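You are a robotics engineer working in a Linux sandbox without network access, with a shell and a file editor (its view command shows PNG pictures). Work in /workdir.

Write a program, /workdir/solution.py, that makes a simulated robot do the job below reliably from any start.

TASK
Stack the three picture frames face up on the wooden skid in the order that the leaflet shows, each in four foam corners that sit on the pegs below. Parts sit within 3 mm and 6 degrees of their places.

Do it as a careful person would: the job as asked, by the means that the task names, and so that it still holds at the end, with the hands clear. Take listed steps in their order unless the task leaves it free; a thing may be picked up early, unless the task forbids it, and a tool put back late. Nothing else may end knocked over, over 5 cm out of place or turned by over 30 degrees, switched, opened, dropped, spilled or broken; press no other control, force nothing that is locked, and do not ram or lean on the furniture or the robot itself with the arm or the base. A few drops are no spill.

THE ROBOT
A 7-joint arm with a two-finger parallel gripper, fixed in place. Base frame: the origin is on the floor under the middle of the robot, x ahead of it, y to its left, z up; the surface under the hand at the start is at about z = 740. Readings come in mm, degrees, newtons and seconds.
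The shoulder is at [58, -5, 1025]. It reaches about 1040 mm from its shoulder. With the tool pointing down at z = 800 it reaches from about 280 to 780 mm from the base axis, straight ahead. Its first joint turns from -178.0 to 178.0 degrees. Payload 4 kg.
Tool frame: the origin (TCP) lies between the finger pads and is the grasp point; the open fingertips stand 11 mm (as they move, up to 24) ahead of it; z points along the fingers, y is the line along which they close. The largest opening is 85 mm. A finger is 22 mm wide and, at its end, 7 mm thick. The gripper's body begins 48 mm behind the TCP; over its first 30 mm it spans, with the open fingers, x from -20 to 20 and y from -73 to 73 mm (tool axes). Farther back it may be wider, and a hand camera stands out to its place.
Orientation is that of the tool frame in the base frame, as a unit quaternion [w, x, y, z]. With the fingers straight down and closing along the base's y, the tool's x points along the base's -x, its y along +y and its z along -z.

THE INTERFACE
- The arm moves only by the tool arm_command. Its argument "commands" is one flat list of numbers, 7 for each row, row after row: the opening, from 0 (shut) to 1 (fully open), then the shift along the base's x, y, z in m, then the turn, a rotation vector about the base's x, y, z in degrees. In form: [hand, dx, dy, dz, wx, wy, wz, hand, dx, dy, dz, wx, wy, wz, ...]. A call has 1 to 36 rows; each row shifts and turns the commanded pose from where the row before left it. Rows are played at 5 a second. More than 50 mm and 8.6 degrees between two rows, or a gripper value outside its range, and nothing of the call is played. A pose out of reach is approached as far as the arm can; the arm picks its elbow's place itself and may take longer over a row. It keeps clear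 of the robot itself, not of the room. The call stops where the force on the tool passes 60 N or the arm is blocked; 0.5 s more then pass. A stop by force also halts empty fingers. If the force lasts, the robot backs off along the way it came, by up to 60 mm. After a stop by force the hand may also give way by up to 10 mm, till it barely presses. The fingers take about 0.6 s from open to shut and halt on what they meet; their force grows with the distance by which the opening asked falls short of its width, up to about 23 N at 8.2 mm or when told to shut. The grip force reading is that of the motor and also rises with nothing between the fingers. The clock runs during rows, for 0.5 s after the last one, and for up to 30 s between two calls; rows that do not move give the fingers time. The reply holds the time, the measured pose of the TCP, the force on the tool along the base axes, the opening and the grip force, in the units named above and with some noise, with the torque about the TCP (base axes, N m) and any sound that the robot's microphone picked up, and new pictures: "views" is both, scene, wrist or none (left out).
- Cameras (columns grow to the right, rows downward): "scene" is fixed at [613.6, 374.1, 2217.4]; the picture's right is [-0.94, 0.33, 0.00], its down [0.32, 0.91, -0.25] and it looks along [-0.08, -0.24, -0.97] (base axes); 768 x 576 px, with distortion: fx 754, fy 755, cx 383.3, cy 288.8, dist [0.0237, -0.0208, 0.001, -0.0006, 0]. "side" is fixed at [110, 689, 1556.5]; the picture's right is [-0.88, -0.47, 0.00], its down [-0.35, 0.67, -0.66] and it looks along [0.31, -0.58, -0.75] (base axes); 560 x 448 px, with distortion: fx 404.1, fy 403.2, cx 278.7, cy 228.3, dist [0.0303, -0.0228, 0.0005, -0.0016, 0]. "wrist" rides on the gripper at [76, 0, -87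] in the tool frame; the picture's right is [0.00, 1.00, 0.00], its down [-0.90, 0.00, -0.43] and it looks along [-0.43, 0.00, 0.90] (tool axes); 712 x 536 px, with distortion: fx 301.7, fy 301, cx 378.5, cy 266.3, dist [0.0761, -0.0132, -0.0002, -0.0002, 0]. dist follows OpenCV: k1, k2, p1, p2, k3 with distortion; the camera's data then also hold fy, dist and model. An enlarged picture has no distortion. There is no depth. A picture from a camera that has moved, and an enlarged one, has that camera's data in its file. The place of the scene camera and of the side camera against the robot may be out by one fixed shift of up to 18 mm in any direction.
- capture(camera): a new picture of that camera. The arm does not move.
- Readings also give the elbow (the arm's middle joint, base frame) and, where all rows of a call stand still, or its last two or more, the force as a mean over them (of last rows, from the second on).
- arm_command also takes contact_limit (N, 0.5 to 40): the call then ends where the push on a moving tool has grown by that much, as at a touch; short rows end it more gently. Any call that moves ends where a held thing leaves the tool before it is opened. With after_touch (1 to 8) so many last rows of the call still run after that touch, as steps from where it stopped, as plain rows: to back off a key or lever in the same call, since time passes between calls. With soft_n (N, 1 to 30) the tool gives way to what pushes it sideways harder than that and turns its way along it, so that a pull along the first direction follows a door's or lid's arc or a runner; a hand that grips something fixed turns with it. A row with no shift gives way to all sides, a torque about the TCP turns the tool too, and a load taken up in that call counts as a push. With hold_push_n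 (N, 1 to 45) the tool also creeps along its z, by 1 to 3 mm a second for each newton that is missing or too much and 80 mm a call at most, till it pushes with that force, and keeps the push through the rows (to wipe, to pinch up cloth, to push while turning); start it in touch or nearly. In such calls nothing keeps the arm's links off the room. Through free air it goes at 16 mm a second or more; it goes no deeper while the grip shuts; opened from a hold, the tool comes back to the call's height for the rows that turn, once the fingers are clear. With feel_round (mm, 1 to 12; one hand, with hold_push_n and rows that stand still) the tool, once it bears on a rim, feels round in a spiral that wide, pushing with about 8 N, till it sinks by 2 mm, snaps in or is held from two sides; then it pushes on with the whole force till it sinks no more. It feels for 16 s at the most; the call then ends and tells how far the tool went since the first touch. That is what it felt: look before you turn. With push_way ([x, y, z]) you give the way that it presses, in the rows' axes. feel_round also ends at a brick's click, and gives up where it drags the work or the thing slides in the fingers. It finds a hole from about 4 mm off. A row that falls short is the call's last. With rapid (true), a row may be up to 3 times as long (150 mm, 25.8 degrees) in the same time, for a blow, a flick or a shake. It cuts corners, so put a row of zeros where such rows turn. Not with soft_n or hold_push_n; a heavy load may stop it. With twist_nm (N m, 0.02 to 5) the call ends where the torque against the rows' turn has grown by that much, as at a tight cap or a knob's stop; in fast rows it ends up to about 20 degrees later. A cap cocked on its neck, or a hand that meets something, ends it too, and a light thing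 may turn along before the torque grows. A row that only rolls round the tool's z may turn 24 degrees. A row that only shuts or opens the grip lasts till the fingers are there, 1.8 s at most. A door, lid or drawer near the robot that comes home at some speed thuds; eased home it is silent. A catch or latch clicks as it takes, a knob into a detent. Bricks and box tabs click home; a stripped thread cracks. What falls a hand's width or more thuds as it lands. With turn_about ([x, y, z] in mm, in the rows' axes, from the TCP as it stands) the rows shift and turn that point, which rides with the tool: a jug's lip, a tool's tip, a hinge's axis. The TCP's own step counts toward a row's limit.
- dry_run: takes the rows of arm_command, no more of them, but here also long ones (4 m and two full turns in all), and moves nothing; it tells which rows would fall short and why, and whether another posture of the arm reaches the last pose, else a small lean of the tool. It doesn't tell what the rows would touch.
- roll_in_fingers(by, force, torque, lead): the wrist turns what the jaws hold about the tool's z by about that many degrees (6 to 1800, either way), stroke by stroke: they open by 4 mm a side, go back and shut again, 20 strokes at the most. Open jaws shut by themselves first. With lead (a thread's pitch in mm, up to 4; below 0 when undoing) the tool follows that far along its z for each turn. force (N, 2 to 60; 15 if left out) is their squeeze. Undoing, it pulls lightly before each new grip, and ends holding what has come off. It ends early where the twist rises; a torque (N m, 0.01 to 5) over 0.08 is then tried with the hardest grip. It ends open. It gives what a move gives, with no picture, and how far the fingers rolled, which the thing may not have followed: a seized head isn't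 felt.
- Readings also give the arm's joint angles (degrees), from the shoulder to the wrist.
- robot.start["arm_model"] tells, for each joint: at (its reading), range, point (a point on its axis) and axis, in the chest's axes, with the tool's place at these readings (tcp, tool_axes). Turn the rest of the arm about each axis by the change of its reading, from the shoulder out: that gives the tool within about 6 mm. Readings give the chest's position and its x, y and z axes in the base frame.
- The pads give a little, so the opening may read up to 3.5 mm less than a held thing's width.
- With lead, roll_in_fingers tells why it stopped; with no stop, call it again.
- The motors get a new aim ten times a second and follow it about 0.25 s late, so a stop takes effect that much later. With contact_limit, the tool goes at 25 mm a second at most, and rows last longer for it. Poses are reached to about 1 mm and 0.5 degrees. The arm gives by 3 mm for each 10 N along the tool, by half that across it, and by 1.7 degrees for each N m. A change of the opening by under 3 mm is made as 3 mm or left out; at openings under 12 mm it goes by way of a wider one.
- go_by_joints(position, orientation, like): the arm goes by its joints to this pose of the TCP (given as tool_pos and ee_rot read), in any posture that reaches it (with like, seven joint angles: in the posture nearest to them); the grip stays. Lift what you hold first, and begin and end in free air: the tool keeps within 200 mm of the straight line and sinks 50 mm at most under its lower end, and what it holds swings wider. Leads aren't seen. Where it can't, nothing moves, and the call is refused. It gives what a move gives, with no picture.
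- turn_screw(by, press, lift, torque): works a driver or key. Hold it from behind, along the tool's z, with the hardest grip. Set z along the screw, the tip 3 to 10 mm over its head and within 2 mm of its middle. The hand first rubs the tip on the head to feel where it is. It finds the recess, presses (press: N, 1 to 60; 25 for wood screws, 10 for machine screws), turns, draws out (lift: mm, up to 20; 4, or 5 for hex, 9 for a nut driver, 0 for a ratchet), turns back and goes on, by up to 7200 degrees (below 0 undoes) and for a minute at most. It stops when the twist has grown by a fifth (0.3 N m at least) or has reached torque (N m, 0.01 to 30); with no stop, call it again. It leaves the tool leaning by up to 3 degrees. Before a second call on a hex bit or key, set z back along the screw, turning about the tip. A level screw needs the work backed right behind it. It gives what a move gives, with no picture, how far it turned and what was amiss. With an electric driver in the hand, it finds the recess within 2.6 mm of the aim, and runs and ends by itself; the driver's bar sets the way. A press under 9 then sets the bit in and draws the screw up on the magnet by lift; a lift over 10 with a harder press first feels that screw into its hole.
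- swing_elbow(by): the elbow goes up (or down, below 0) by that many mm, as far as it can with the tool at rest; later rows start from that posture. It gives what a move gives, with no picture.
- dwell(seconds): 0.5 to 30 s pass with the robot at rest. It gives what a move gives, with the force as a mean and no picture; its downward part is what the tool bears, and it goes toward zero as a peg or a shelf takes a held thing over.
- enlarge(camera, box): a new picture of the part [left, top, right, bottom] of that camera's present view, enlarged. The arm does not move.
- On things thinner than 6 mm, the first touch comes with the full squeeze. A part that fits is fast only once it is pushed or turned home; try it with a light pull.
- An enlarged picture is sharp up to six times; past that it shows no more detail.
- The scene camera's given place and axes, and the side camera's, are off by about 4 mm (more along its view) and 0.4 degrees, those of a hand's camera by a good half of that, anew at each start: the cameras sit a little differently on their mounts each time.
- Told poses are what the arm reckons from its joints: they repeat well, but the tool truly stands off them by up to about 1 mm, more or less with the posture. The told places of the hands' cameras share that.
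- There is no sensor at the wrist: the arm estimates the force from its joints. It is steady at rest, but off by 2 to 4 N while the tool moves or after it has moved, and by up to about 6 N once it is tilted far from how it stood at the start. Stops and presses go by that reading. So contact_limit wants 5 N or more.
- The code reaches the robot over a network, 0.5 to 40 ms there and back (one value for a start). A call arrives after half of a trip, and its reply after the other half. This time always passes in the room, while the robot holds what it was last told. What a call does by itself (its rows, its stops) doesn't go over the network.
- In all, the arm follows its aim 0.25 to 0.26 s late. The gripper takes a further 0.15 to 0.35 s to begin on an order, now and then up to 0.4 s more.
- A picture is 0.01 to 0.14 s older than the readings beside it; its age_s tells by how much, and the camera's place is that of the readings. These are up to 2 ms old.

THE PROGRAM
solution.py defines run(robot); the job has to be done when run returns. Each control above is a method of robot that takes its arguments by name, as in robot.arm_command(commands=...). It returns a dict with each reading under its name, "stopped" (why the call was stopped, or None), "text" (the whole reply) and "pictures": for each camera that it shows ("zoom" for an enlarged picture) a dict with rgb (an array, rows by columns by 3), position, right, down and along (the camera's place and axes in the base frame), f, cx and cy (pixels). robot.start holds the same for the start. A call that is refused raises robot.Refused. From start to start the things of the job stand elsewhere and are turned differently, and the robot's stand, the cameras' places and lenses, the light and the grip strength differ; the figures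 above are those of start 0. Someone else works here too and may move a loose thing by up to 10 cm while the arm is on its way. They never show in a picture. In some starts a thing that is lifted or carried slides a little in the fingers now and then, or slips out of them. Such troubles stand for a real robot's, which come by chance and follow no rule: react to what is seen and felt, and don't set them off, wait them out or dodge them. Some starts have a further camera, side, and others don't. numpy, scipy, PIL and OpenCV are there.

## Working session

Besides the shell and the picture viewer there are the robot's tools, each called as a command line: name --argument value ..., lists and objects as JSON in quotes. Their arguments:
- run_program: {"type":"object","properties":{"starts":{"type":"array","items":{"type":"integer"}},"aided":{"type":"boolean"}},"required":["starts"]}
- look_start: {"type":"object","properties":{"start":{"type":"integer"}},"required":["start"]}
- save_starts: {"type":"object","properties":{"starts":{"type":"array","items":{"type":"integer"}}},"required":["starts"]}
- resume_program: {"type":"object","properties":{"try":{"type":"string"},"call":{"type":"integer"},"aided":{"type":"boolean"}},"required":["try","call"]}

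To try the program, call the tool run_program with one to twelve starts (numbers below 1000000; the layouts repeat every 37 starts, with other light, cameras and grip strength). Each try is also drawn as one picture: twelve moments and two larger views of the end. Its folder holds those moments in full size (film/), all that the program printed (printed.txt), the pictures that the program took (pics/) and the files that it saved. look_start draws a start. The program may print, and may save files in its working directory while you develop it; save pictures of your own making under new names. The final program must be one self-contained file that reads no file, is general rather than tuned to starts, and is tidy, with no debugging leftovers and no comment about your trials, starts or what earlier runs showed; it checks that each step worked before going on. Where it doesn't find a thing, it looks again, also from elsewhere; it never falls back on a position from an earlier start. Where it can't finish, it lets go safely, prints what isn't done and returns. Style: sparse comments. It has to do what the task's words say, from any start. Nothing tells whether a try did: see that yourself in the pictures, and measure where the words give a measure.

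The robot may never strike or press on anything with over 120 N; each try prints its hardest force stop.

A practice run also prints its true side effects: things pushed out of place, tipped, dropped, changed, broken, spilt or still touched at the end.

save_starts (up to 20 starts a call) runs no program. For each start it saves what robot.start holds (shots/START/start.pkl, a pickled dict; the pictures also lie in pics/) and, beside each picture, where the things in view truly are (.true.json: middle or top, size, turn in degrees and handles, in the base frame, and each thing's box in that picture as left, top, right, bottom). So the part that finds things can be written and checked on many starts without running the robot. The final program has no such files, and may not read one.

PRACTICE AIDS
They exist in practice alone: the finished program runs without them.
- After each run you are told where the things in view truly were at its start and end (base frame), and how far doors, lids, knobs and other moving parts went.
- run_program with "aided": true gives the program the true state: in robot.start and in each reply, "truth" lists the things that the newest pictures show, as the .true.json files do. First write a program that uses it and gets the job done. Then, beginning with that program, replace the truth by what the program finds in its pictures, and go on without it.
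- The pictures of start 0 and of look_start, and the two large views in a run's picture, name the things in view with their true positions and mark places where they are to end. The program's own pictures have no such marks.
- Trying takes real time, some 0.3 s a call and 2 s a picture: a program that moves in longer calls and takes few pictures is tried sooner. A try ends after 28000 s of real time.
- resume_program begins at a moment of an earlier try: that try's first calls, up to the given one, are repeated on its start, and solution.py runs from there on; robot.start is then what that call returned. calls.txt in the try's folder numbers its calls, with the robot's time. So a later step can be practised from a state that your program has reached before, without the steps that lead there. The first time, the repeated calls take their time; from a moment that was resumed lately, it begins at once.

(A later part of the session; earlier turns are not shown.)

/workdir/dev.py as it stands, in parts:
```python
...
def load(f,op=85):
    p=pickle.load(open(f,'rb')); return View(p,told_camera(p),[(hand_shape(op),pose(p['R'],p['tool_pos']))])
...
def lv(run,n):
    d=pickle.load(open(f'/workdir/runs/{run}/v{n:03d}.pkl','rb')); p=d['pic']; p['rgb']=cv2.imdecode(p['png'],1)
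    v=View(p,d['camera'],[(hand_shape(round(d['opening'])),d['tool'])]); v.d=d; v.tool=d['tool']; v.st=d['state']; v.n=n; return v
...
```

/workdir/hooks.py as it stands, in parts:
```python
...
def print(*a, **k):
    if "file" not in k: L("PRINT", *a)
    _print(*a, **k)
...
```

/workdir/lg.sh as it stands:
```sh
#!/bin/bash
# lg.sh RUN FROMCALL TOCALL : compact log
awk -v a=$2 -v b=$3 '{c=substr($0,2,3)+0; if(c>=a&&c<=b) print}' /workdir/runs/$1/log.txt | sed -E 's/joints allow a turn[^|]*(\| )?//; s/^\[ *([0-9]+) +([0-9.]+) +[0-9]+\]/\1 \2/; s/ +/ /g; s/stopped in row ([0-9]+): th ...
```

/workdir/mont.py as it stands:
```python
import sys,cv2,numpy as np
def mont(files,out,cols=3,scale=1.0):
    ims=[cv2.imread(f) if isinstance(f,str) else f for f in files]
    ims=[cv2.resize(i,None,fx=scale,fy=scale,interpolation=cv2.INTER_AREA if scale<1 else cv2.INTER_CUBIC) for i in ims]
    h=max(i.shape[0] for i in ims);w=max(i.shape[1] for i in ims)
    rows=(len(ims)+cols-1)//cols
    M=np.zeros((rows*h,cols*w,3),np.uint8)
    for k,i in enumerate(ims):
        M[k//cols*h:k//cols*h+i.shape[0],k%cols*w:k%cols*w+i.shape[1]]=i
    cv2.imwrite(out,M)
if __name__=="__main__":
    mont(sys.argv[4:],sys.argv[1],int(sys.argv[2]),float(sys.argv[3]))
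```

```bash
cd /workdir; for s in 45 49 46; do echo == $s; grep -E "PRINT|INJECT|loosen" runs/014_start$s/log.txt | cut -c1-130; done; echo; ./lg.sh 014_start49 0 9999 | grep -E "NEW|GONE|now|INJECT d|> look_around" | awk '$1>150' | cut -c1-200 | head -40
```

```text
== 45
[  2    4.6     1] INJECT plan {8, 10, 11, 7}
[209  331.8    57] INJECT dropped corner level 7 aim [58.7 50.3  0. ]
[209  331.8    57] PRINT Setback: the corner slipped out of the fingers.
[267  496.0   139] INJECT dropped corner level 8 aim [36.  21.7 -0. ]
[267  496.0   139] PRINT Setback: the corner slipped out of the fingers.
[404  812.6   233] INJECT dropped corner level 10 aim [ 6.1 78.9 -0. ]
[404  812.6   233] PRINT Setback: the corner slipped out of the fingers.
[666 1659.6   741] INJECT dropped corner level 11 aim [76.7 22.1 -0. ]
[666 1659.6   741] PRINT Setback: the corner slipped out of the fingers.
[869 2407.6  1249] > loosen [<corner [-71.8 -51.8  62. ] yaw 0.0 tilt 0.0>]
[884 2438.7  1256] > loosen [<red [ 0.  0. 45.] yaw 0.0 tilt 0.0>]
[899 2472.9  1264] > loosen [<corner [-71.8  51.8  31. ] yaw -90.0 tilt 0.0>]
[914 2505.1  1271] > loosen [<corner [71.8 51.8 31. ] yaw 180.0 tilt 0.0>]
[928 2534.2  1278] > loosen [<corner [ 71.8 -51.8  31. ] yaw 90.0 tilt 0.0>]
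[942 2563.4  1285] > loosen [<corner [-71.8 -51.8  31. ] yaw 0.0 tilt 0.0>]
[957 2594.1  1292] > loosen [<black [ 0.  0. 14.] yaw 0.0 tilt 0.0>]
[988 2661.1  1303] PRINT Setback: no black frame can be taken.
[1211 3399.5  1762] PRINT Not done: the corner cannot be found. Not in place: 1 x red frame, 1 x gold frame, 8 x corner
[1211 3399.5  1762] PRINT calls 1211 clock 3399.5 cpu 1762 real 4729
== 49
[  2    3.7     1] INJECT plan {9, 12, 5, 1}
[ 77  118.9    33] INJECT dropped corner level 1 aim [-102.1   47.     0. ]
[ 77  118.9    33] PRINT Setback: the corner slipped out of the fingers.
[195  339.7    76] INJECT dropped corner level 5 aim [-81.6  66.7   0. ]
[195  339.7    76] PRINT Setback: the corner slipped out of the fingers.
[474 1237.4   617] INJECT dropped red level 9 aim [27.6 44.2  0. ]
[474 1237.4   617] PRINT Setback: the red frame slipped out of the fingers.
[662 2038.8  1204] > loosen [<corner? [-71.8 -51.8  31. ] yaw 0.0 tilt 0.0>]
[843 2745.0  1701] PRINT Not done: the corner cannot be found. Not in place: 1 x red frame, 1 x gold frame, 5 x corner
[843 2745.0  1701] PRINT calls 843 clock 2745.0 cpu 1701 real 4062
== 46
[  2    3.7     1] INJECT plan {3, 2, 11, 6}
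[ 65   96.8    32] PRINT Setback: the corner is not where it was.
[110  176.2    38] INJECT dropped corner level 2 aim [-87.2  22.    0. ]
[110  176.2    38] PRINT Setback: the corner slipped out of the fingers.
[179  320.5    64] INJECT dropped corner level 3 aim [52.2 64.7  0. ]
[179  320.5    64] PRINT Setback: the corner slipped out of the fingers.
[298  565.2   128] INJECT dropped corner level 6 aim [-93.4  39.2   0. ]
[298  565.2   128] PRINT Setback: the corner slipped out of the fingers.
[465  914.2   222] INJECT dropped corner level 11 aim [-82.9 -18.7   0. ]
[465  914.2   222] PRINT Setback: the corner slipped out of the fingers.
[496  992.6   252] PRINT Setback: the corner cannot be taken as it lies.
[515 1040.2   260] PRINT Setback: the corner cannot be taken as it lies.
[537 1092.6   270] PRINT Setback: the corner cannot be taken as it lies.
[664 1343.1   306] PRINT Done: the three frames are stacked.
[664 1343.1   306] PRINT calls 664 clock 1343.1 cpu 306 real 1958

195 339.7 INJECT dropped corner level 5 aim [-81.6 66.7 0. ]
197 342.5 > look_around [415.1 163.4 880.9]
206 370.7 missing {'corner': 1} NEW <corner? [148.4 215.9 768.1] yaw 121.3 tilt 87.5>
209 391.9 now <corner?? [148.4 215.9 768.1] yaw 121.3 tilt 87.5>
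219 432.3 missing {'corner': 1} NEW <corner? [580.4 412.3 780.3] yaw 12.9 tilt 48.2>
226 466.6 missing {'corner': 1} GONE <corner?? [148.4 215.9 768.1] yaw 121.3 tilt 87.5> 
229 501.5 missing {'corner': 1} GONE <corner? [580.4 412.3 780.3] yaw 12.9 tilt 48.2> 
297 723.3 missing {'corner': 1} NEW <corner? [402.2 572.7 777.5] yaw -55.1 tilt 45.9>
303 749.2 missing {'corner': 1} GONE <corner? [402.2 572.7 777.5] yaw -55.1 tilt 45.9> NEW <corner? [516.2 488. 768.5] yaw -30.4 tilt 51.7>
331 899.6 missing {'corner': 1} NEW <corner? [ 937.7 -477.9 768.9] yaw 163.4 tilt 48.1>
338 943.8 now <corner?? [544.7 473.4 799.6] yaw 97.7 tilt 80.5>
342 960.0 now <corner??? [547. 482. 818.6] yaw -41.6 tilt 89.4>
353 981.0 missing {'corner': 1} NEW <corner? [-174.6 760. 756.3] yaw 138.0 tilt 89.0>
360 1015.7 missing {'corner': 1} NEW <corner? [ 865.2 -641.1 775. ] yaw 29.2 tilt 130.4>
474 1237.4 INJECT dropped red level 9 aim [27.6 44.2 0. ]
476 1240.4 > look_around [375.5 312.3 892.7]
482 1250.5 missing {'red': 1, 'corner': 1} GONE <corner? [ 937.7 -477.9 768.9] yaw 163.4 tilt 48.1> <corner? [ 865.2 -641.1 775. ] yaw 29.2 tilt 130.4> 
486 1281.7 now <corner???? [551.8 477. 816.7] yaw -32.1 tilt 147.5>
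488 1281.7 missing {'red': 1, 'corner': 1} GONE <corner???? [551.8 477. 816.7] yaw -32.1 tilt 147.5> NEW <corner? [326.2 386. 772. ] yaw 71.1 tilt 75.2>
496 1314.3 missing {'red': 1, 'corner': 1} GONE <corner? [326.2 386. 772. ] yaw 71.1 tilt 75.2> NEW <corner? [421.3 276.4 875. ] yaw -133.7 tilt 166.2> <corner? [524.3 482.1 769.8] yaw 65.4 tilt 55.6>
502 1405.2 missing {'red': 1, 'corner': 1} GONE <corner? [-174.6 760. 756.3] yaw 138.0 tilt 89.0> 
507 1433.6 now <corner?? [509.9 472.8 779.2] yaw 23.8 tilt 46.3>
508 1433.6 now <red [384.2 300.8 828.9] yaw -43.6 tilt 12.6>
512 1433.6 missing {'corner': 1} GONE <corner? [421.3 276.4 875. ] yaw -133.7 tilt 166.2> <corner?? [509.9 472.8 779.2] yaw 23.8 tilt 46.3> NEW <corner? [413.8 282.6 791.9] yaw 20.2 tilt 89.6> <corner
515 1494.6 now <corner?? [427.7 562.7 786.6] yaw 10.3 tilt 63.1>
516 1494.6 missing {'corner': 1} GONE <corner? [510.2 473.4 778.4] yaw 22.7 tilt 46.3> 
543 1567.2 missing {'corner': 1} GONE <corner?? [427.7 562.7 786.6] yaw 10.3 tilt 63.1> 
546 1577.4 missing {'corner': 1} NEW <corner? [445.4 292. 895.4] yaw -133.1 tilt 166.2>
591 1736.5 missing {'corner': 1} GONE <corner? [413.8 282.6 791.9] yaw 20.2 tilt 89.6> NEW <corner? [414.3 282.8 792.1] yaw -17.3 tilt 89.8>
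594 1778.4 missing {'corner': 1} GONE <corner? [445.4 292. 895.4] yaw -133.1 tilt 166.2> <corner? [414.3 282.8 792.1] yaw -17.3 tilt 89.8> NEW <corner? [414.3 282.1 793.2] yaw -20.8 tilt 89.6>
606 1822.4 missing {'corner': 1} NEW <corner? [243.3 -90.8 739.4] yaw 4.2 tilt 3.5>
614 1850.6 missing {'corner': 1} GONE <corner? [243.3 -90.8 739.4] yaw 4.2 tilt 3.5> 
620 1876.3 missing {'corner': 1} NEW <corner? [ 941.1 -468.2 764.3] yaw 165.6 tilt 49.0>
640 1951.9 missing {'corner': 1} NEW <corner? [-178.1 768.2 775.4] yaw 103.8 tilt 119.0>
644 1986.0 now <corner?? [ 941.1 -468.2 764.3] yaw 165.6 tilt 49.0>
662 2038.8 > look_around [423.1 303.2 789.1]
665 2043.5 now <corner?? [510.5 288.9 798.9] yaw 134.9 tilt 0.1>
667 2061.0 missing {'corner': 2} GONE <corner? [-178.1 768.2 775.4] yaw 103.8 tilt 119.0> 
674 2078.7 now <corner??? [510.1 288.6 801.8] yaw 128.5 tilt 15.6>
678 2078.7 missing {'corner': 2} NEW <corner? [429.6 311.4 833.9] yaw 133.7 tilt 96.7> <corner? [290.9 73.1 764.1] yaw -150.4 tilt 90.0>
```

```bash
cd /workdir; ./lg.sh 014_start49 195 232 | grep -vE " \. " | cut -c1-150 | head -64; python3 - <<'E'
from dev import *
ns=[n for n in range(1,200) if 195<=pickle.load(open(f'runs/014_start49/v{n:03d}.pkl','rb'))['call']<=232]
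print(ns)
ims=[]
for n in ns[:20]:
    v=lv('014_start49',n); im=v.rgb[:,:,::-1].copy(); cv2.putText(im,f'{n} c{v.d["call"]}',(5,30),0,1,(255,0,255),2); ims.append(im)
mont(ims,'v/a.png',5,.42)
E
```

```text
195 339.7 INJECT dropped corner level 5 aim [-81.6 66.7 0. ]
195 339.7 ! TROUBLE in put the corner slipped out of the fingers
195 339.7 PRINT Setback: the corner slipped out of the fingers.
195 339.7 > take_stock
197 342.5 > look_around [415.1 163.4 880.9]
198 348.9 > scan
200 348.9 best find_corner v 75 C sup 0.42 share 0.66 [ 112.8 -216.3 745.1] yaw -28.9 tilt 1.1
201 348.9 best tumbled_fits v 76 C sup 0.48 share 0.65 [227.6 132. 763.1] yaw -131.3 tilt 90.1
201 348.9 best tumbled_fits v 76 C sup 0.47 share 0.64 [209.5 76.6 779.3] yaw 161.9 tilt 114.6
202 348.9 best tumbled_fits v 77 C sup 0.48 share 0.60 [ 106.5 -177.9 772. ] yaw -116.1 tilt 90.1
202 348.9 best tumbled_fits v 77 C sup 0.42 share 0.60 [ 105. -230.7 769.6] yaw -26.6 tilt 175.8
202 348.9 missing {'corner': 1} 
203 370.7 > scan
204 370.7 fit wide_search v 78 sup 0.36 share 0.87 [426.4 311.7 747.7] yaw 135.4 tilt 4.5 d [ 1.4 -0.3 1.7 -3.3 -3.1 0.4]
204 370.7 fit wide_search v 78 sup 0.37 share 0.88 [410.4 315.1 751. ] yaw 134.9 tilt 1.3 d [ 3.4 -3. 5. -0.3 -1.3 -0.1]
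205 370.7 best tumbled_fits v 79 C sup 0.40 share 0.64 [255.9 145.9 764.1] yaw 13.0 tilt 90.0
205 370.7 best tumbled_fits v 79 C sup 0.51 share 0.65 [250.2 178.9 791.3] yaw -102.7 tilt 127.8
206 370.7 best tumbled_fits v 80 C sup 0.58 share 0.49 [148.4 215.9 768.1] yaw 121.3 tilt 87.5
206 370.7 best tumbled_fits v 80 C sup 0.63 share 0.45 [164.5 215.2 784.7] yaw 178.9 tilt 87.5
206 370.7 missing {'corner': 1} NEW <corner? [148.4 215.9 768.1] yaw 121.3 tilt 87.5>
207 391.9 > scan
208 391.9 > locate <corner? [148.4 215.9 768.1] yaw 121.3 tilt 87.5>
209 391.9 best locate v 82 C sup 0.42 share 0.50 [138. 215.8 757.5] yaw 111.7 tilt 85.8
209 391.9 best tumbled_fits v 82 C sup 0.47 share 0.50 [176.7 249.8 761.1] yaw -126.8 tilt 86.1
209 391.9 best tumbled_fits v 82 C sup 0.43 share 0.63 [128.2 214.2 779.1] yaw -1.1 tilt 85.8
209 391.9 now <corner?? [148.4 215.9 768.1] yaw 121.3 tilt 87.5>
210 391.9 best tumbled_fits v 83 C sup 0.51 share 0.63 [-114.8 136.4 764. ] yaw -160.3 tilt 90.2
210 391.9 best tumbled_fits v 83 C sup 0.51 share 0.65 [-99.1 138.6 777.7] yaw -172.0 tilt 90.2
211 391.9 best tumbled_fits v 84 C sup 0.49 share 0.63 [-192.4 125.4 772.9] yaw 4.5 tilt 90.2
211 391.9 best tumbled_fits v 84 C sup 0.49 share 0.64 [-158.9 100.7 780.6] yaw 57.5 tilt 53.8
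212 391.9 best tumbled_fits v 85 C sup 0.52 share 0.65 [ 14.7 214.8 769.7] yaw -144.1 tilt 94.2
212 391.9 best tumbled_fits v 85 C sup 0.52 share 0.65 [ 14.8 214.8 769.9] yaw -144.1 tilt 94.2
212 391.9 missing {'corner': 1} 
213 432.3 > scan
214 432.3 fit wide_search v 86 sup 0.35 share 0.90 [416.1 321. 749. ] yaw 134.6 tilt 1.3 d [-0.1 -1.5 3. 0.5 -1.2 -0.4]
215 432.3 best find_corner v 87 C sup 0.50 share 0.04 [724.1 377.7 745.5] yaw -137.3 tilt 2.5
216 432.3 best find_corner v 88 C sup 0.38 share 0.38 [178.7 238.1 745.5] yaw 168.1 tilt 1.8
217 432.3 best tumbled_fits v 89 C sup 0.43 share 0.60 [687.8 353. 785.4] yaw -52.9 tilt 170.0
217 432.3 best tumbled_fits v 89 C sup 0.56 share 0.54 [697.4 341.2 788.5] yaw 47.9 tilt 83.0
218 432.3 best tumbled_fits v 90 C sup 0.28 share 0.50 [581.6 448. 760.7] yaw -128.0 tilt 93.2
218 432.3 best tumbled_fits v 90 C sup 0.61 share 0.65 [580.4 412.3 780.3] yaw 12.9 tilt 48.2
219 432.3 best tumbled_fits v 91 C sup 0.47 share 0.64 [250.3 58.8 770.5] yaw -148.2 tilt 90.0
219 432.3 best tumbled_fits v 91 C sup 0.45 share 0.67 [227.1 -4.1 787.7] yaw 122.9 tilt 120.5
219 432.3 missing {'corner': 1} NEW <corner? [580.4 412.3 780.3] yaw 12.9 tilt 48.2>
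221 466.6 > scan
223 466.6 best find_corner v 93 C sup 0.47 share 0.40 [425.4 610.1 748.2] yaw 56.8 tilt 12.5
224 466.6 best tumbled_fits v 94 C sup 0.54 share 0.20 [-22.5 203.6 767.3] yaw 162.5 tilt 83.2
224 466.6 best tumbled_fits v 94 C sup 0.61 share 0.17 [-19.5 201.5 767.9] yaw 156.4 tilt 81.6
225 466.6 best tumbled_fits v 95 C sup 0.44 share 0.64 [416.4 592.3 778.3] yaw 146.0 tilt 167.5
225 466.6 best tumbled_fits v 95 C sup 0.57 share 0.69 [398.8 549.3 779.1] yaw 177.9 tilt 33.2
226 466.6 best tumbled_fits v 96 C sup 0.22 share 0.30 [507.4 216.7 778.2] yaw -173.4 tilt 163.2
226 466.6 best tumbled_fits v 96 C sup 0.45 share 0.27 [516.2 236.5 761.6] yaw -58.4 tilt 27.6
226 466.6 missing {'corner': 1} GONE <corner?? [148.4 215.9 768.1] yaw 121.3 tilt 87.5> 
226 466.6 > survey
227 501.5 > scan
228 501.5 fit wide_search v 97 sup 0.46 share 0.84 [425.4 305.8 756.4] yaw 134.8 tilt 0.5 d [-1.6 2.2 10.4 -0. -0.5 -0.2]
229 501.5 best find_corner v 98 C sup 0.36 share 0.68 [252.4 150.1 756.8] yaw -127.5 tilt 3.2
229 501.5 missing {'corner': 1} GONE <corner? [580.4 412.3 780.3] yaw 12.9 tilt 48.2> 
231 508.6 > scan
232 508.6 missing {'corner': 1} 
[74, 75, 76, 77, 78, 79, 80, 81, 82, 83, 84, 85, 86, 87, 88, 89, 90, 91, 92, 93, 94, 95, 96, 97, 98, 99]
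```

View /workdir/v/a.png

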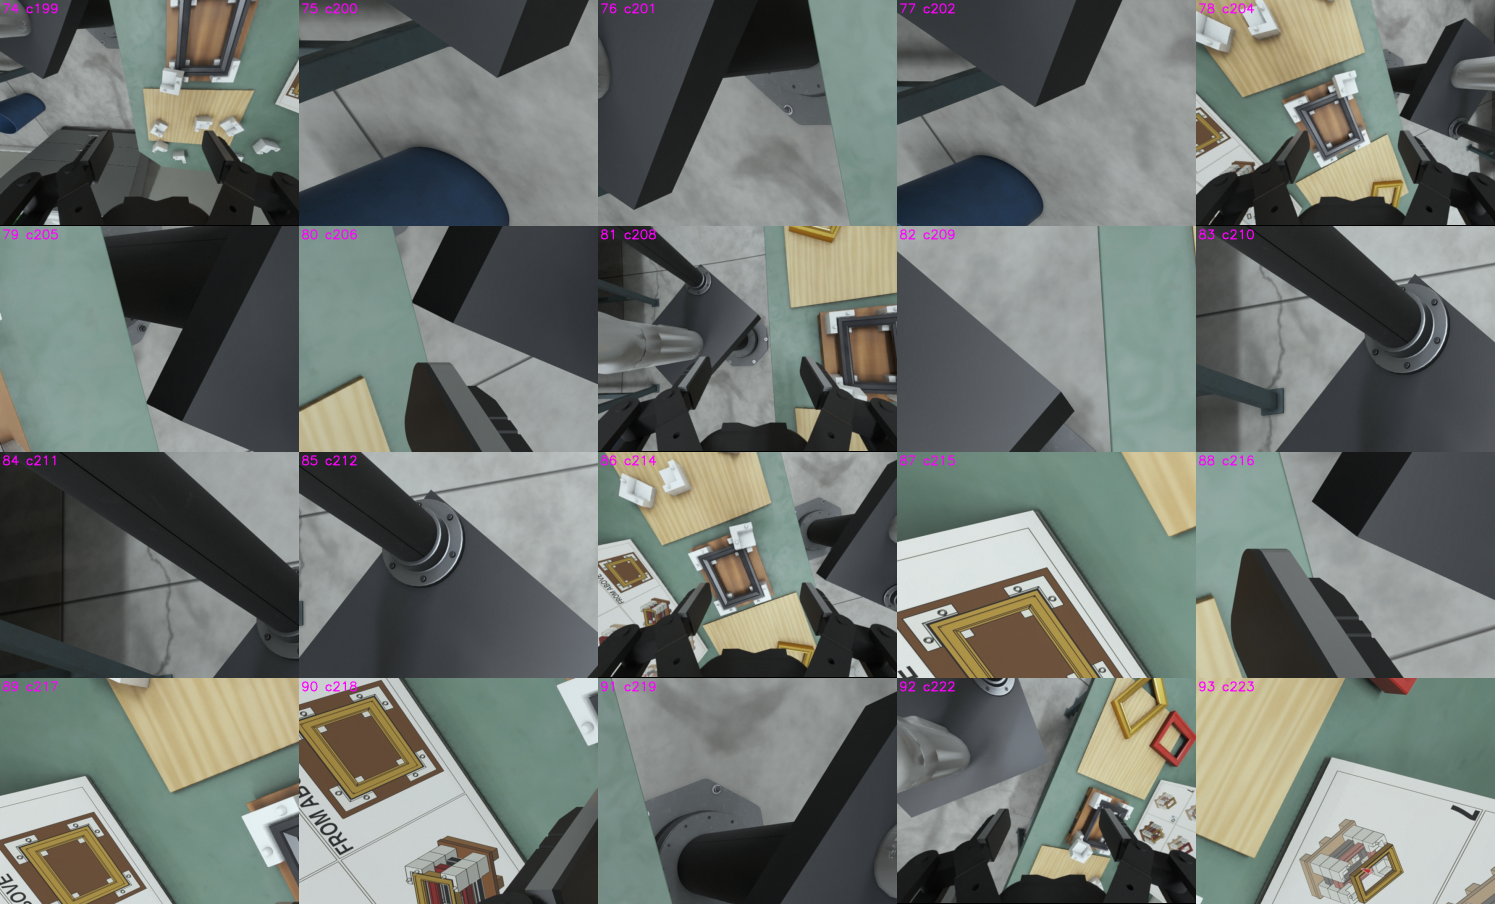

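```bash
cd /workdir; ./lg.sh 014_start46 480 560 | grep -E "choose|locate|now|PRINT|> take |> set_down" | grep -v "best" | cut -c1-210; echo; ./lg.sh 014_start45 666 990 | grep -E "NEW|now|< choose|TROUBLE" | sed -E 's/GONE.*NEW/NEW/' | cut -c1-170 | awk 'NR<=12 || /choose/'
```

```text
482 957.6 > choose corner [[ 71.8 -51.8 62. ] yaw 90.0 tilt 0.0]
482 957.6 < choose [<corner [558.8 239.7 768.2] yaw -40.1 tilt 90.4>, <plan w48.0 o64.0 c1.0 lean 1 roll 25 slot None>, [[ 71.8 -51.8 62. ] yaw 90.0 tilt 0.0]]
485 966.1 > locate <corner [558.8 239.7 768.2] yaw -40.1 tilt 90.4>
489 976.2 > locate <corner [557.2 240.7 769.3] yaw -40.1 tilt 90.3>
492 984.4 > locate <corner [558.2 241.2 769.7] yaw -40.4 tilt 90.6>
495 992.6 > locate <corner [557.1 240.9 769.3] yaw -40.1 tilt 90.4>
496 992.6 PRINT Setback: the corner cannot be taken as it lies.
502 1007.5 > choose corner [[ 71.8 -51.8 62. ] yaw 90.0 tilt 0.0]
502 1007.5 < choose [<corner [558.4 241.3 769.6] yaw -40.5 tilt 90.6>, <plan w48.0 o64.0 c1.0 lean 1 roll 24 slot None>, [[ 71.8 -51.8 62. ] yaw 90.0 tilt 0.0]]
505 1015.5 > locate <corner [558.4 241.3 769.6] yaw -40.5 tilt 90.6>
508 1023.8 > locate <corner [557.2 240.6 769.4] yaw -40.1 tilt 90.3>
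511 1031.9 > locate <corner [558.5 241.2 769.4] yaw -40.5 tilt 90.6>
514 1040.2 > locate <corner [557.1 240.6 769.3] yaw -40.1 tilt 90.3>
515 1040.2 PRINT Setback: the corner cannot be taken as it lies.
521 1054.5 > choose corner [[ 71.8 -51.8 62. ] yaw 90.0 tilt 0.0]
521 1054.5 < choose [<corner [558.2 241.5 769.8] yaw -40.5 tilt 90.7>, <plan w48.0 o64.0 c1.0 lean 1 roll 24 slot None>, [[ 71.8 -51.8 62. ] yaw 90.0 tilt 0.0]]
524 1062.8 > locate <corner [558.2 241.5 769.8] yaw -40.5 tilt 90.7>
530 1075.2 > locate <corner [556.9 240.7 769.3] yaw -40.1 tilt 90.4>
533 1084.1 > locate <corner [558.2 241.5 769.7] yaw -40.4 tilt 90.7>
536 1092.6 > locate <corner [557.1 240.7 769.3] yaw -40.1 tilt 90.4>
537 1092.6 PRINT Setback: the corner cannot be taken as it lies.
543 1106.9 > choose corner [[ 71.8 -51.8 62. ] yaw 90.0 tilt 0.0]
543 1106.9 < choose [<corner [558.5 241.2 769.7] yaw -40.5 tilt 90.6>, <plan w48.0 o64.0 c1.0 lean 1 roll 24 slot None>, [[ 71.8 -51.8 62. ] yaw 90.0 tilt 0.0]]
546 1115.0 > locate <corner [558.5 241.2 769.7] yaw -40.5 tilt 90.6>
549 1123.6 > locate <corner [557.1 240.9 769.4] yaw -40.1 tilt 90.4>
552 1131.9 > locate <corner [558.5 241.2 769.4] yaw -40.5 tilt 90.6>
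553 1131.9 > take <corner [556.9 240.8 769.4] yaw -40.1 tilt 90.4> [[ 0. 4.3 18. ] yaw 90.0 tilt 90.0, 48.0, 64.0] [545.2 227. 773.6] yaw 49.9 tilt 179.5
558 1143.3 > set_down

666 1659.6 ! TROUBLE in put the corner slipped out of the fingers
674 1670.1 missing {'corner': 2} NEW <corner? [-191.6 827. 770.8] yaw 75.3 tilt 70.3>
691 1747.4 missing {'corner': 2} NEW <corner? [444.4 391.5 806.3] yaw -40.1 tilt 179.6>
697 1801.2 now <corner [445. 390. 805.3] yaw -40.1 tilt 177.9>
699 1801.2 missing {'corner': 1} NEW <corner? [516.7 545.6 793.5] yaw 128.7 tilt 66.5>
710 1844.4 now <corner?? [506.7 527.4 812.6] yaw -12.7 tilt 58.4>
722 1871.9 missing {'corner': 1} NEW <corner? [ 1.4 491.4 822.8] yaw 135.1 tilt 89.5>
728 1904.9 now <corner??? [499.3 540. 850.9] yaw -15.8 tilt 70.7>
730 1904.9 missing {'corner': 1} NEW <corner? [570.1 504.7 781.7] yaw 86.6 tilt 70.7> <corner? [ 19.1 613.6 771.9] yaw 46.3 tilt 44.0>
733 1927.9 now <corner???? [485.2 554. 845.5] yaw -12.3 tilt 69.8>
734 1927.9 now <corner?? [570.3 506.4 777. ] yaw -16.2 tilt 69.8>
777 2058.6 missing {'corner': 1} NEW <corner? [-128.2 705.1 773.8] yaw 75.1 tilt 71.2>
869 2407.6 < choose [<corner [507.7 387.7 828.7] yaw 134.0 tilt 0.2>, <plan w48.0 o64.0 c0.0 lean 0 roll 94 slot None>, []]
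869 2407.6 < choose [<corner [507.7 387.7 828.7] yaw 134.0 tilt 0.2>, <plan w48.0 o64.0 c0.0 lean 0 roll 94 slot None>, []]
884 2438.7 < choose [<red [420.5 403.3 811.9] yaw 134.0 tilt 0.2>, <plan w22.0 o42.0 c0.0 lean 0 roll 85 slot None>, []]
884 2438.7 < choose [<red [420.5 403.3 811.9] yaw 134.0 tilt 0.2>, <plan w22.0 o42.0 c0.0 lean 0 roll 85 slot None>, []]
899 2472.9 < choose [<corner [433.1 315.6 798.1] yaw 44.0 tilt 0.2>, <plan w48.0 o64.0 c0.0 lean 0 roll 95 slot None>, []]
899 2472.9 < choose [<corner [433.1 315.6 798.1] yaw 44.0 tilt 0.2>, <plan w48.0 o64.0 c0.0 lean 0 roll 95 slot None>, []]
914 2505.1 < choose [<corner [333.4 418.9 798.1] yaw -46.0 tilt 0.2>, <plan w48.0 o64.0 c0.0 lean 0 roll 76 slot None>, []]
914 2505.1 < choose [<corner [333.4 418.9 798.1] yaw -46.0 tilt 0.2>, <plan w48.0 o64.0 c0.0 lean 0 roll 76 slot None>, []]
928 2534.2 < choose [<corner [407.9 490.9 797.7] yaw -136.0 tilt 0.2>, <plan w48.0 o64.0 c0.0 lean 0 roll 78 slot None>, []]
928 2534.2 < choose [<corner [407.9 490.9 797.7] yaw -136.0 tilt 0.2>, <plan w48.0 o64.0 c0.0 lean 0 roll 78 slot None>, []]
942 2563.4 < choose [<corner [507.6 387.6 797.7] yaw 134.0 tilt 0.2>, <plan w48.0 o64.0 c0.0 lean 0 roll 3 slot None>, []]
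942 2563.4 < choose [<corner [507.6 387.6 797.7] yaw 134.0 tilt 0.2>, <plan w48.0 o64.0 c0.0 lean 0 roll 3 slot None>, []]
957 2594.1 < choose [<black [420.5 403.2 780.9] yaw 134.0 tilt 0.2>, <plan w22.0 o42.0 c2.2 lean 0 roll 83 slot None>, []]
957 2594.1 < choose [<black [420.5 403.2 780.9] yaw 134.0 tilt 0.2>, <plan w22.0 o42.0 c2.2 lean 0 roll 83 slot None>, []]
973 2629.3 < choose [<corner [445. 390. 805.3] yaw -40.1 tilt 177.9>, <plan w48.0 o64.0 c0.0 lean 48 roll 92 slot None>, []]
988 2661.1 ! TROUBLE in choose no black frame can be taken
```

```bash
cd /workdir; ./lg.sh 014_start45 957 990 | grep -vE "best|> scan" | cut -c1-175
```

```text
957 2594.1 . a 5 [680.3 289.5 826.5] F [0.2, -1.0, -1.2] op 64.5 0.1 [24 64 -1 39 1 77 25] 
957 2594.1 < let_go <corner [671.3 276.9 744.6] yaw 139.5 tilt 0.3>
957 2594.1 > choose corner [[-71.8 -51.8 31. ] yaw 0.0 tilt 0.0]
957 2594.1 > loosen [<black [ 0. 0. 14.] yaw 0.0 tilt 0.0>]
957 2594.1 > choose corner []
957 2594.1 < choose [<black [420.5 403.2 780.9] yaw 134.0 tilt 0.2>, <plan w22.0 o42.0 c2.2 lean 0 roll 83 slot None>, []]
957 2594.1 < choose [<black [420.5 403.2 780.9] yaw 134.0 tilt 0.2>, <plan w22.0 o42.0 c2.2 lean 0 roll 83 slot None>, []]
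958 2599.8 . a 4 [680.3 289.5 826.5] F [0.2, -1.2, -1.1] op 42.0 0.1 [24 64 -1 39 1 77 25] 
959 2603.2 . a 14 [370.1 384.7 878.9] F [0.2, -0.5, 0.9] op 42.4 0.2 [ 37 37 -23 90 17 56 69] 
960 2604.9 . go_by 0 [370.3 384.5 878.8] F [-0.8, -0.8, 1.5] op 42.4 0.0 [49 35 -3 91 2 55 82] 
961 2604.9 missing {'corner': 1} 
961 2604.9 > locate <black [420.5 403.2 780.9] yaw 134.0 tilt 0.2>
962 2604.9 > take <black [420. 404.2 782.1] yaw 133.9 tilt 0.2> [[22. 49. 27.2] yaw 0.0 tilt 180.0, 22.0, 42.0] [369.5 386.1 809.5] yaw 133.9 tilt 179.8
963 2608.5 . a 2 [368.9 386.3 879.1] F [-1.9, -2.0, -1.9] op 42.4 0.0 [49 35 -3 91 2 55 81] 
964 2612.3 . a 16 [370.1 386.4 809.5] F [-0.4, 0.2, 0.3] op 42.4 0.0 [50 41 -3 94 3 45 80] 
965 2614.0 . a 4 [370.1 386.4 809.5] F [-0.4, 0.3, 0.3] op 26.0 0.1 [50 41 -3 94 3 45 80] 
966 2615.7 . a 4 [370. 386.3 809.5] F [0.1, -0.3, 0.9] op 22.1 20.2 [50 41 -3 94 3 46 80] 
967 2617.3 . a 5 [370. 386.9 869.4] F [1.0, 1.4, -0.9] op 22.1 20.3 [50 36 -2 91 2 54 81] 
967 2617.3 > set_down
968 2622.1 . a 16 [668.4 140.9 830.3] F [-0.6, -1.0, -0.8] op 22.1 20.2 [15 54 5 62 -4 64 90] 
969 2622.1 missing {'corner': 1} 
970 2622.1 fit measure_held v 387 sup 0.78 share 0.49 [721. 129. 803.3] yaw 100.2 tilt 1.3 d [ 0.3 1.4 -0.1 0.6 -0.9 0.3]
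971 2626.1 . a 15 [669. 141.3 774.3] F [-1.9, -1.3, 2.6] op 22.1 20.2 [16 58 6 63 -6 59 90] TOUCH r14
971 2626.1 > let_go
972 2627.8 . a 4 [668.3 141.3 774.2] F [-1.3, -0.1, 1.0] op 42.4 0.0 [16 58 6 64 -6 59 90] 
973 2629.3 . a 5 [668.5 141. 828.1] F [0.6, 0.1, -0.6] op 42.4 0.0 [15 54 5 61 -5 65 90] 
973 2629.3 < let_go <black [721.4 129.5 747. ] yaw 100.2 tilt 1.0>
973 2629.3 > choose black [[ 0. 0. 14.] yaw 0.0 tilt 0.0, [ 0. 0. 14.] yaw 180.0 tilt 0.0]
973 2629.3 < choose [<corner [445. 390. 805.3] yaw -40.1 tilt 177.9>, <plan w48.0 o64.0 c0.0 lean 48 roll 92 slot None>, []]
974 2632.2 . a 4 [668.4 141. 827.7] F [0.6, 0.0, -0.7] op 64.5 0.1 [15 54 5 61 -5 65 90] 
975 2635.7 . a 15 [410.8 418.8 854.5] F [-1.9, -0.8, -0.1] op 64.5 0.0 [84 57 21 74 29 71 56] 
976 2635.7 missing {'black': 1, 'corner': 1} GONE <black [721.4 129.5 747. ] yaw 100.2 tilt 1.0> 
976 2635.7 > locate <corner [445. 390. 805.3] yaw -40.1 tilt 177.9>
977 2635.7 > take <corner [443.9 391.2 804.3] yaw -39.9 tilt 179.3> [[-21.3 0. 10.7] yaw 180.0 tilt 45.0, 48.0, 64.0] [427.7 404.8 793.3] yaw 140.0 tilt 134.3
978 2638.8 . a 2 [411.7 418.4 854.5] F [-1.5, -0.8, 0.7] op 64.5 0.0 [82 56 20 75 28 70 58] 
979 2642.7 . a 17 [426.9 403.7 793.2] F [-1.3, -0.4, 0.0] op 64.5 0.1 [80 61 20 77 29 63 54] 
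980 2644.4 . a 4 [426.9 403.7 793.2] F [-1.6, -1.2, -0.1] op 52.5 0.1 [80 61 20 77 29 63 54] 
981 2646.2 . a 4 [426.9 403.8 793.3] F [-1.5, -1.1, -0.1] op 47.7 5.3 [80 61 20 77 29 63 54] 
982 2647.7 . a 5 [426.9 404.3 853.5] F [-0.3, 1.1, 0.1] op 47.7 5.3 [81 55 21 76 28 68 58] 
982 2647.7 > set_down
983 2653.4 . a 19 [449.5 145.2 847.7] F [0.5, 0.6, -0.5] op 47.7 5.4 [-12 47 -11 95 -31 68 142] 
984 2653.4 missing {'black': 1, 'corner': 1} 
985 2653.4 fit measure_held v 391 sup 0.80 share 0.22 [456.3 134. 826.3] yaw 134.3 tilt 89.3 d [ 1.4 -1.8 -0.1 0.8 0.7 -0.1]
986 2657.6 . a 15 [449.7 147.4 790.1] F [-0.1, -3.2, -0.5] op 47.7 5.7 [-12 54 -12 95 -31 62 146] TOUCH r14
986 2657.6 > let_go
987 2659.3 . a 4 [449.7 147.4 790.1] F [-0.2, -3.2, -0.5] op 64.5 0.0 [-12 54 -12 95 -31 62 146] 
988 2661.1 . a 6 [460.3 128.9 835.6] F [1.5, -0.9, 0.7] op 64.5 0.1 [-14 50 -11 92 -29 69 143] 
988 2661.1 < let_go <corner [456.6 136.3 768.7] yaw 121.7 tilt 88.9>
988 2661.1 > choose black [[ 0. 0. 14.] yaw 0.0 tilt 0.0, [ 0. 0. 14.] yaw 180.0 tilt 0.0]
988 2661.1 ! TROUBLE in choose no black frame can be taken
988 2661.1 PRINT Setback: no black frame can be taken.
988 2661.1 > take_stock
989 2662.2 . a 3 [460.4 129.3 896. ] F [0.7, -0.4, -0.6] op 64.5 0.0 [-14 44 -12 91 -29 76 138] 
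990 2663.9 . a 4 [460.5 129.3 895.9] F [0.7, -0.4, -0.5] op 85.3 0.0 [-14 44 -12 91 -29 76 138] 
990 2663.9 > look_around [460.3 128.9 835.6]
```

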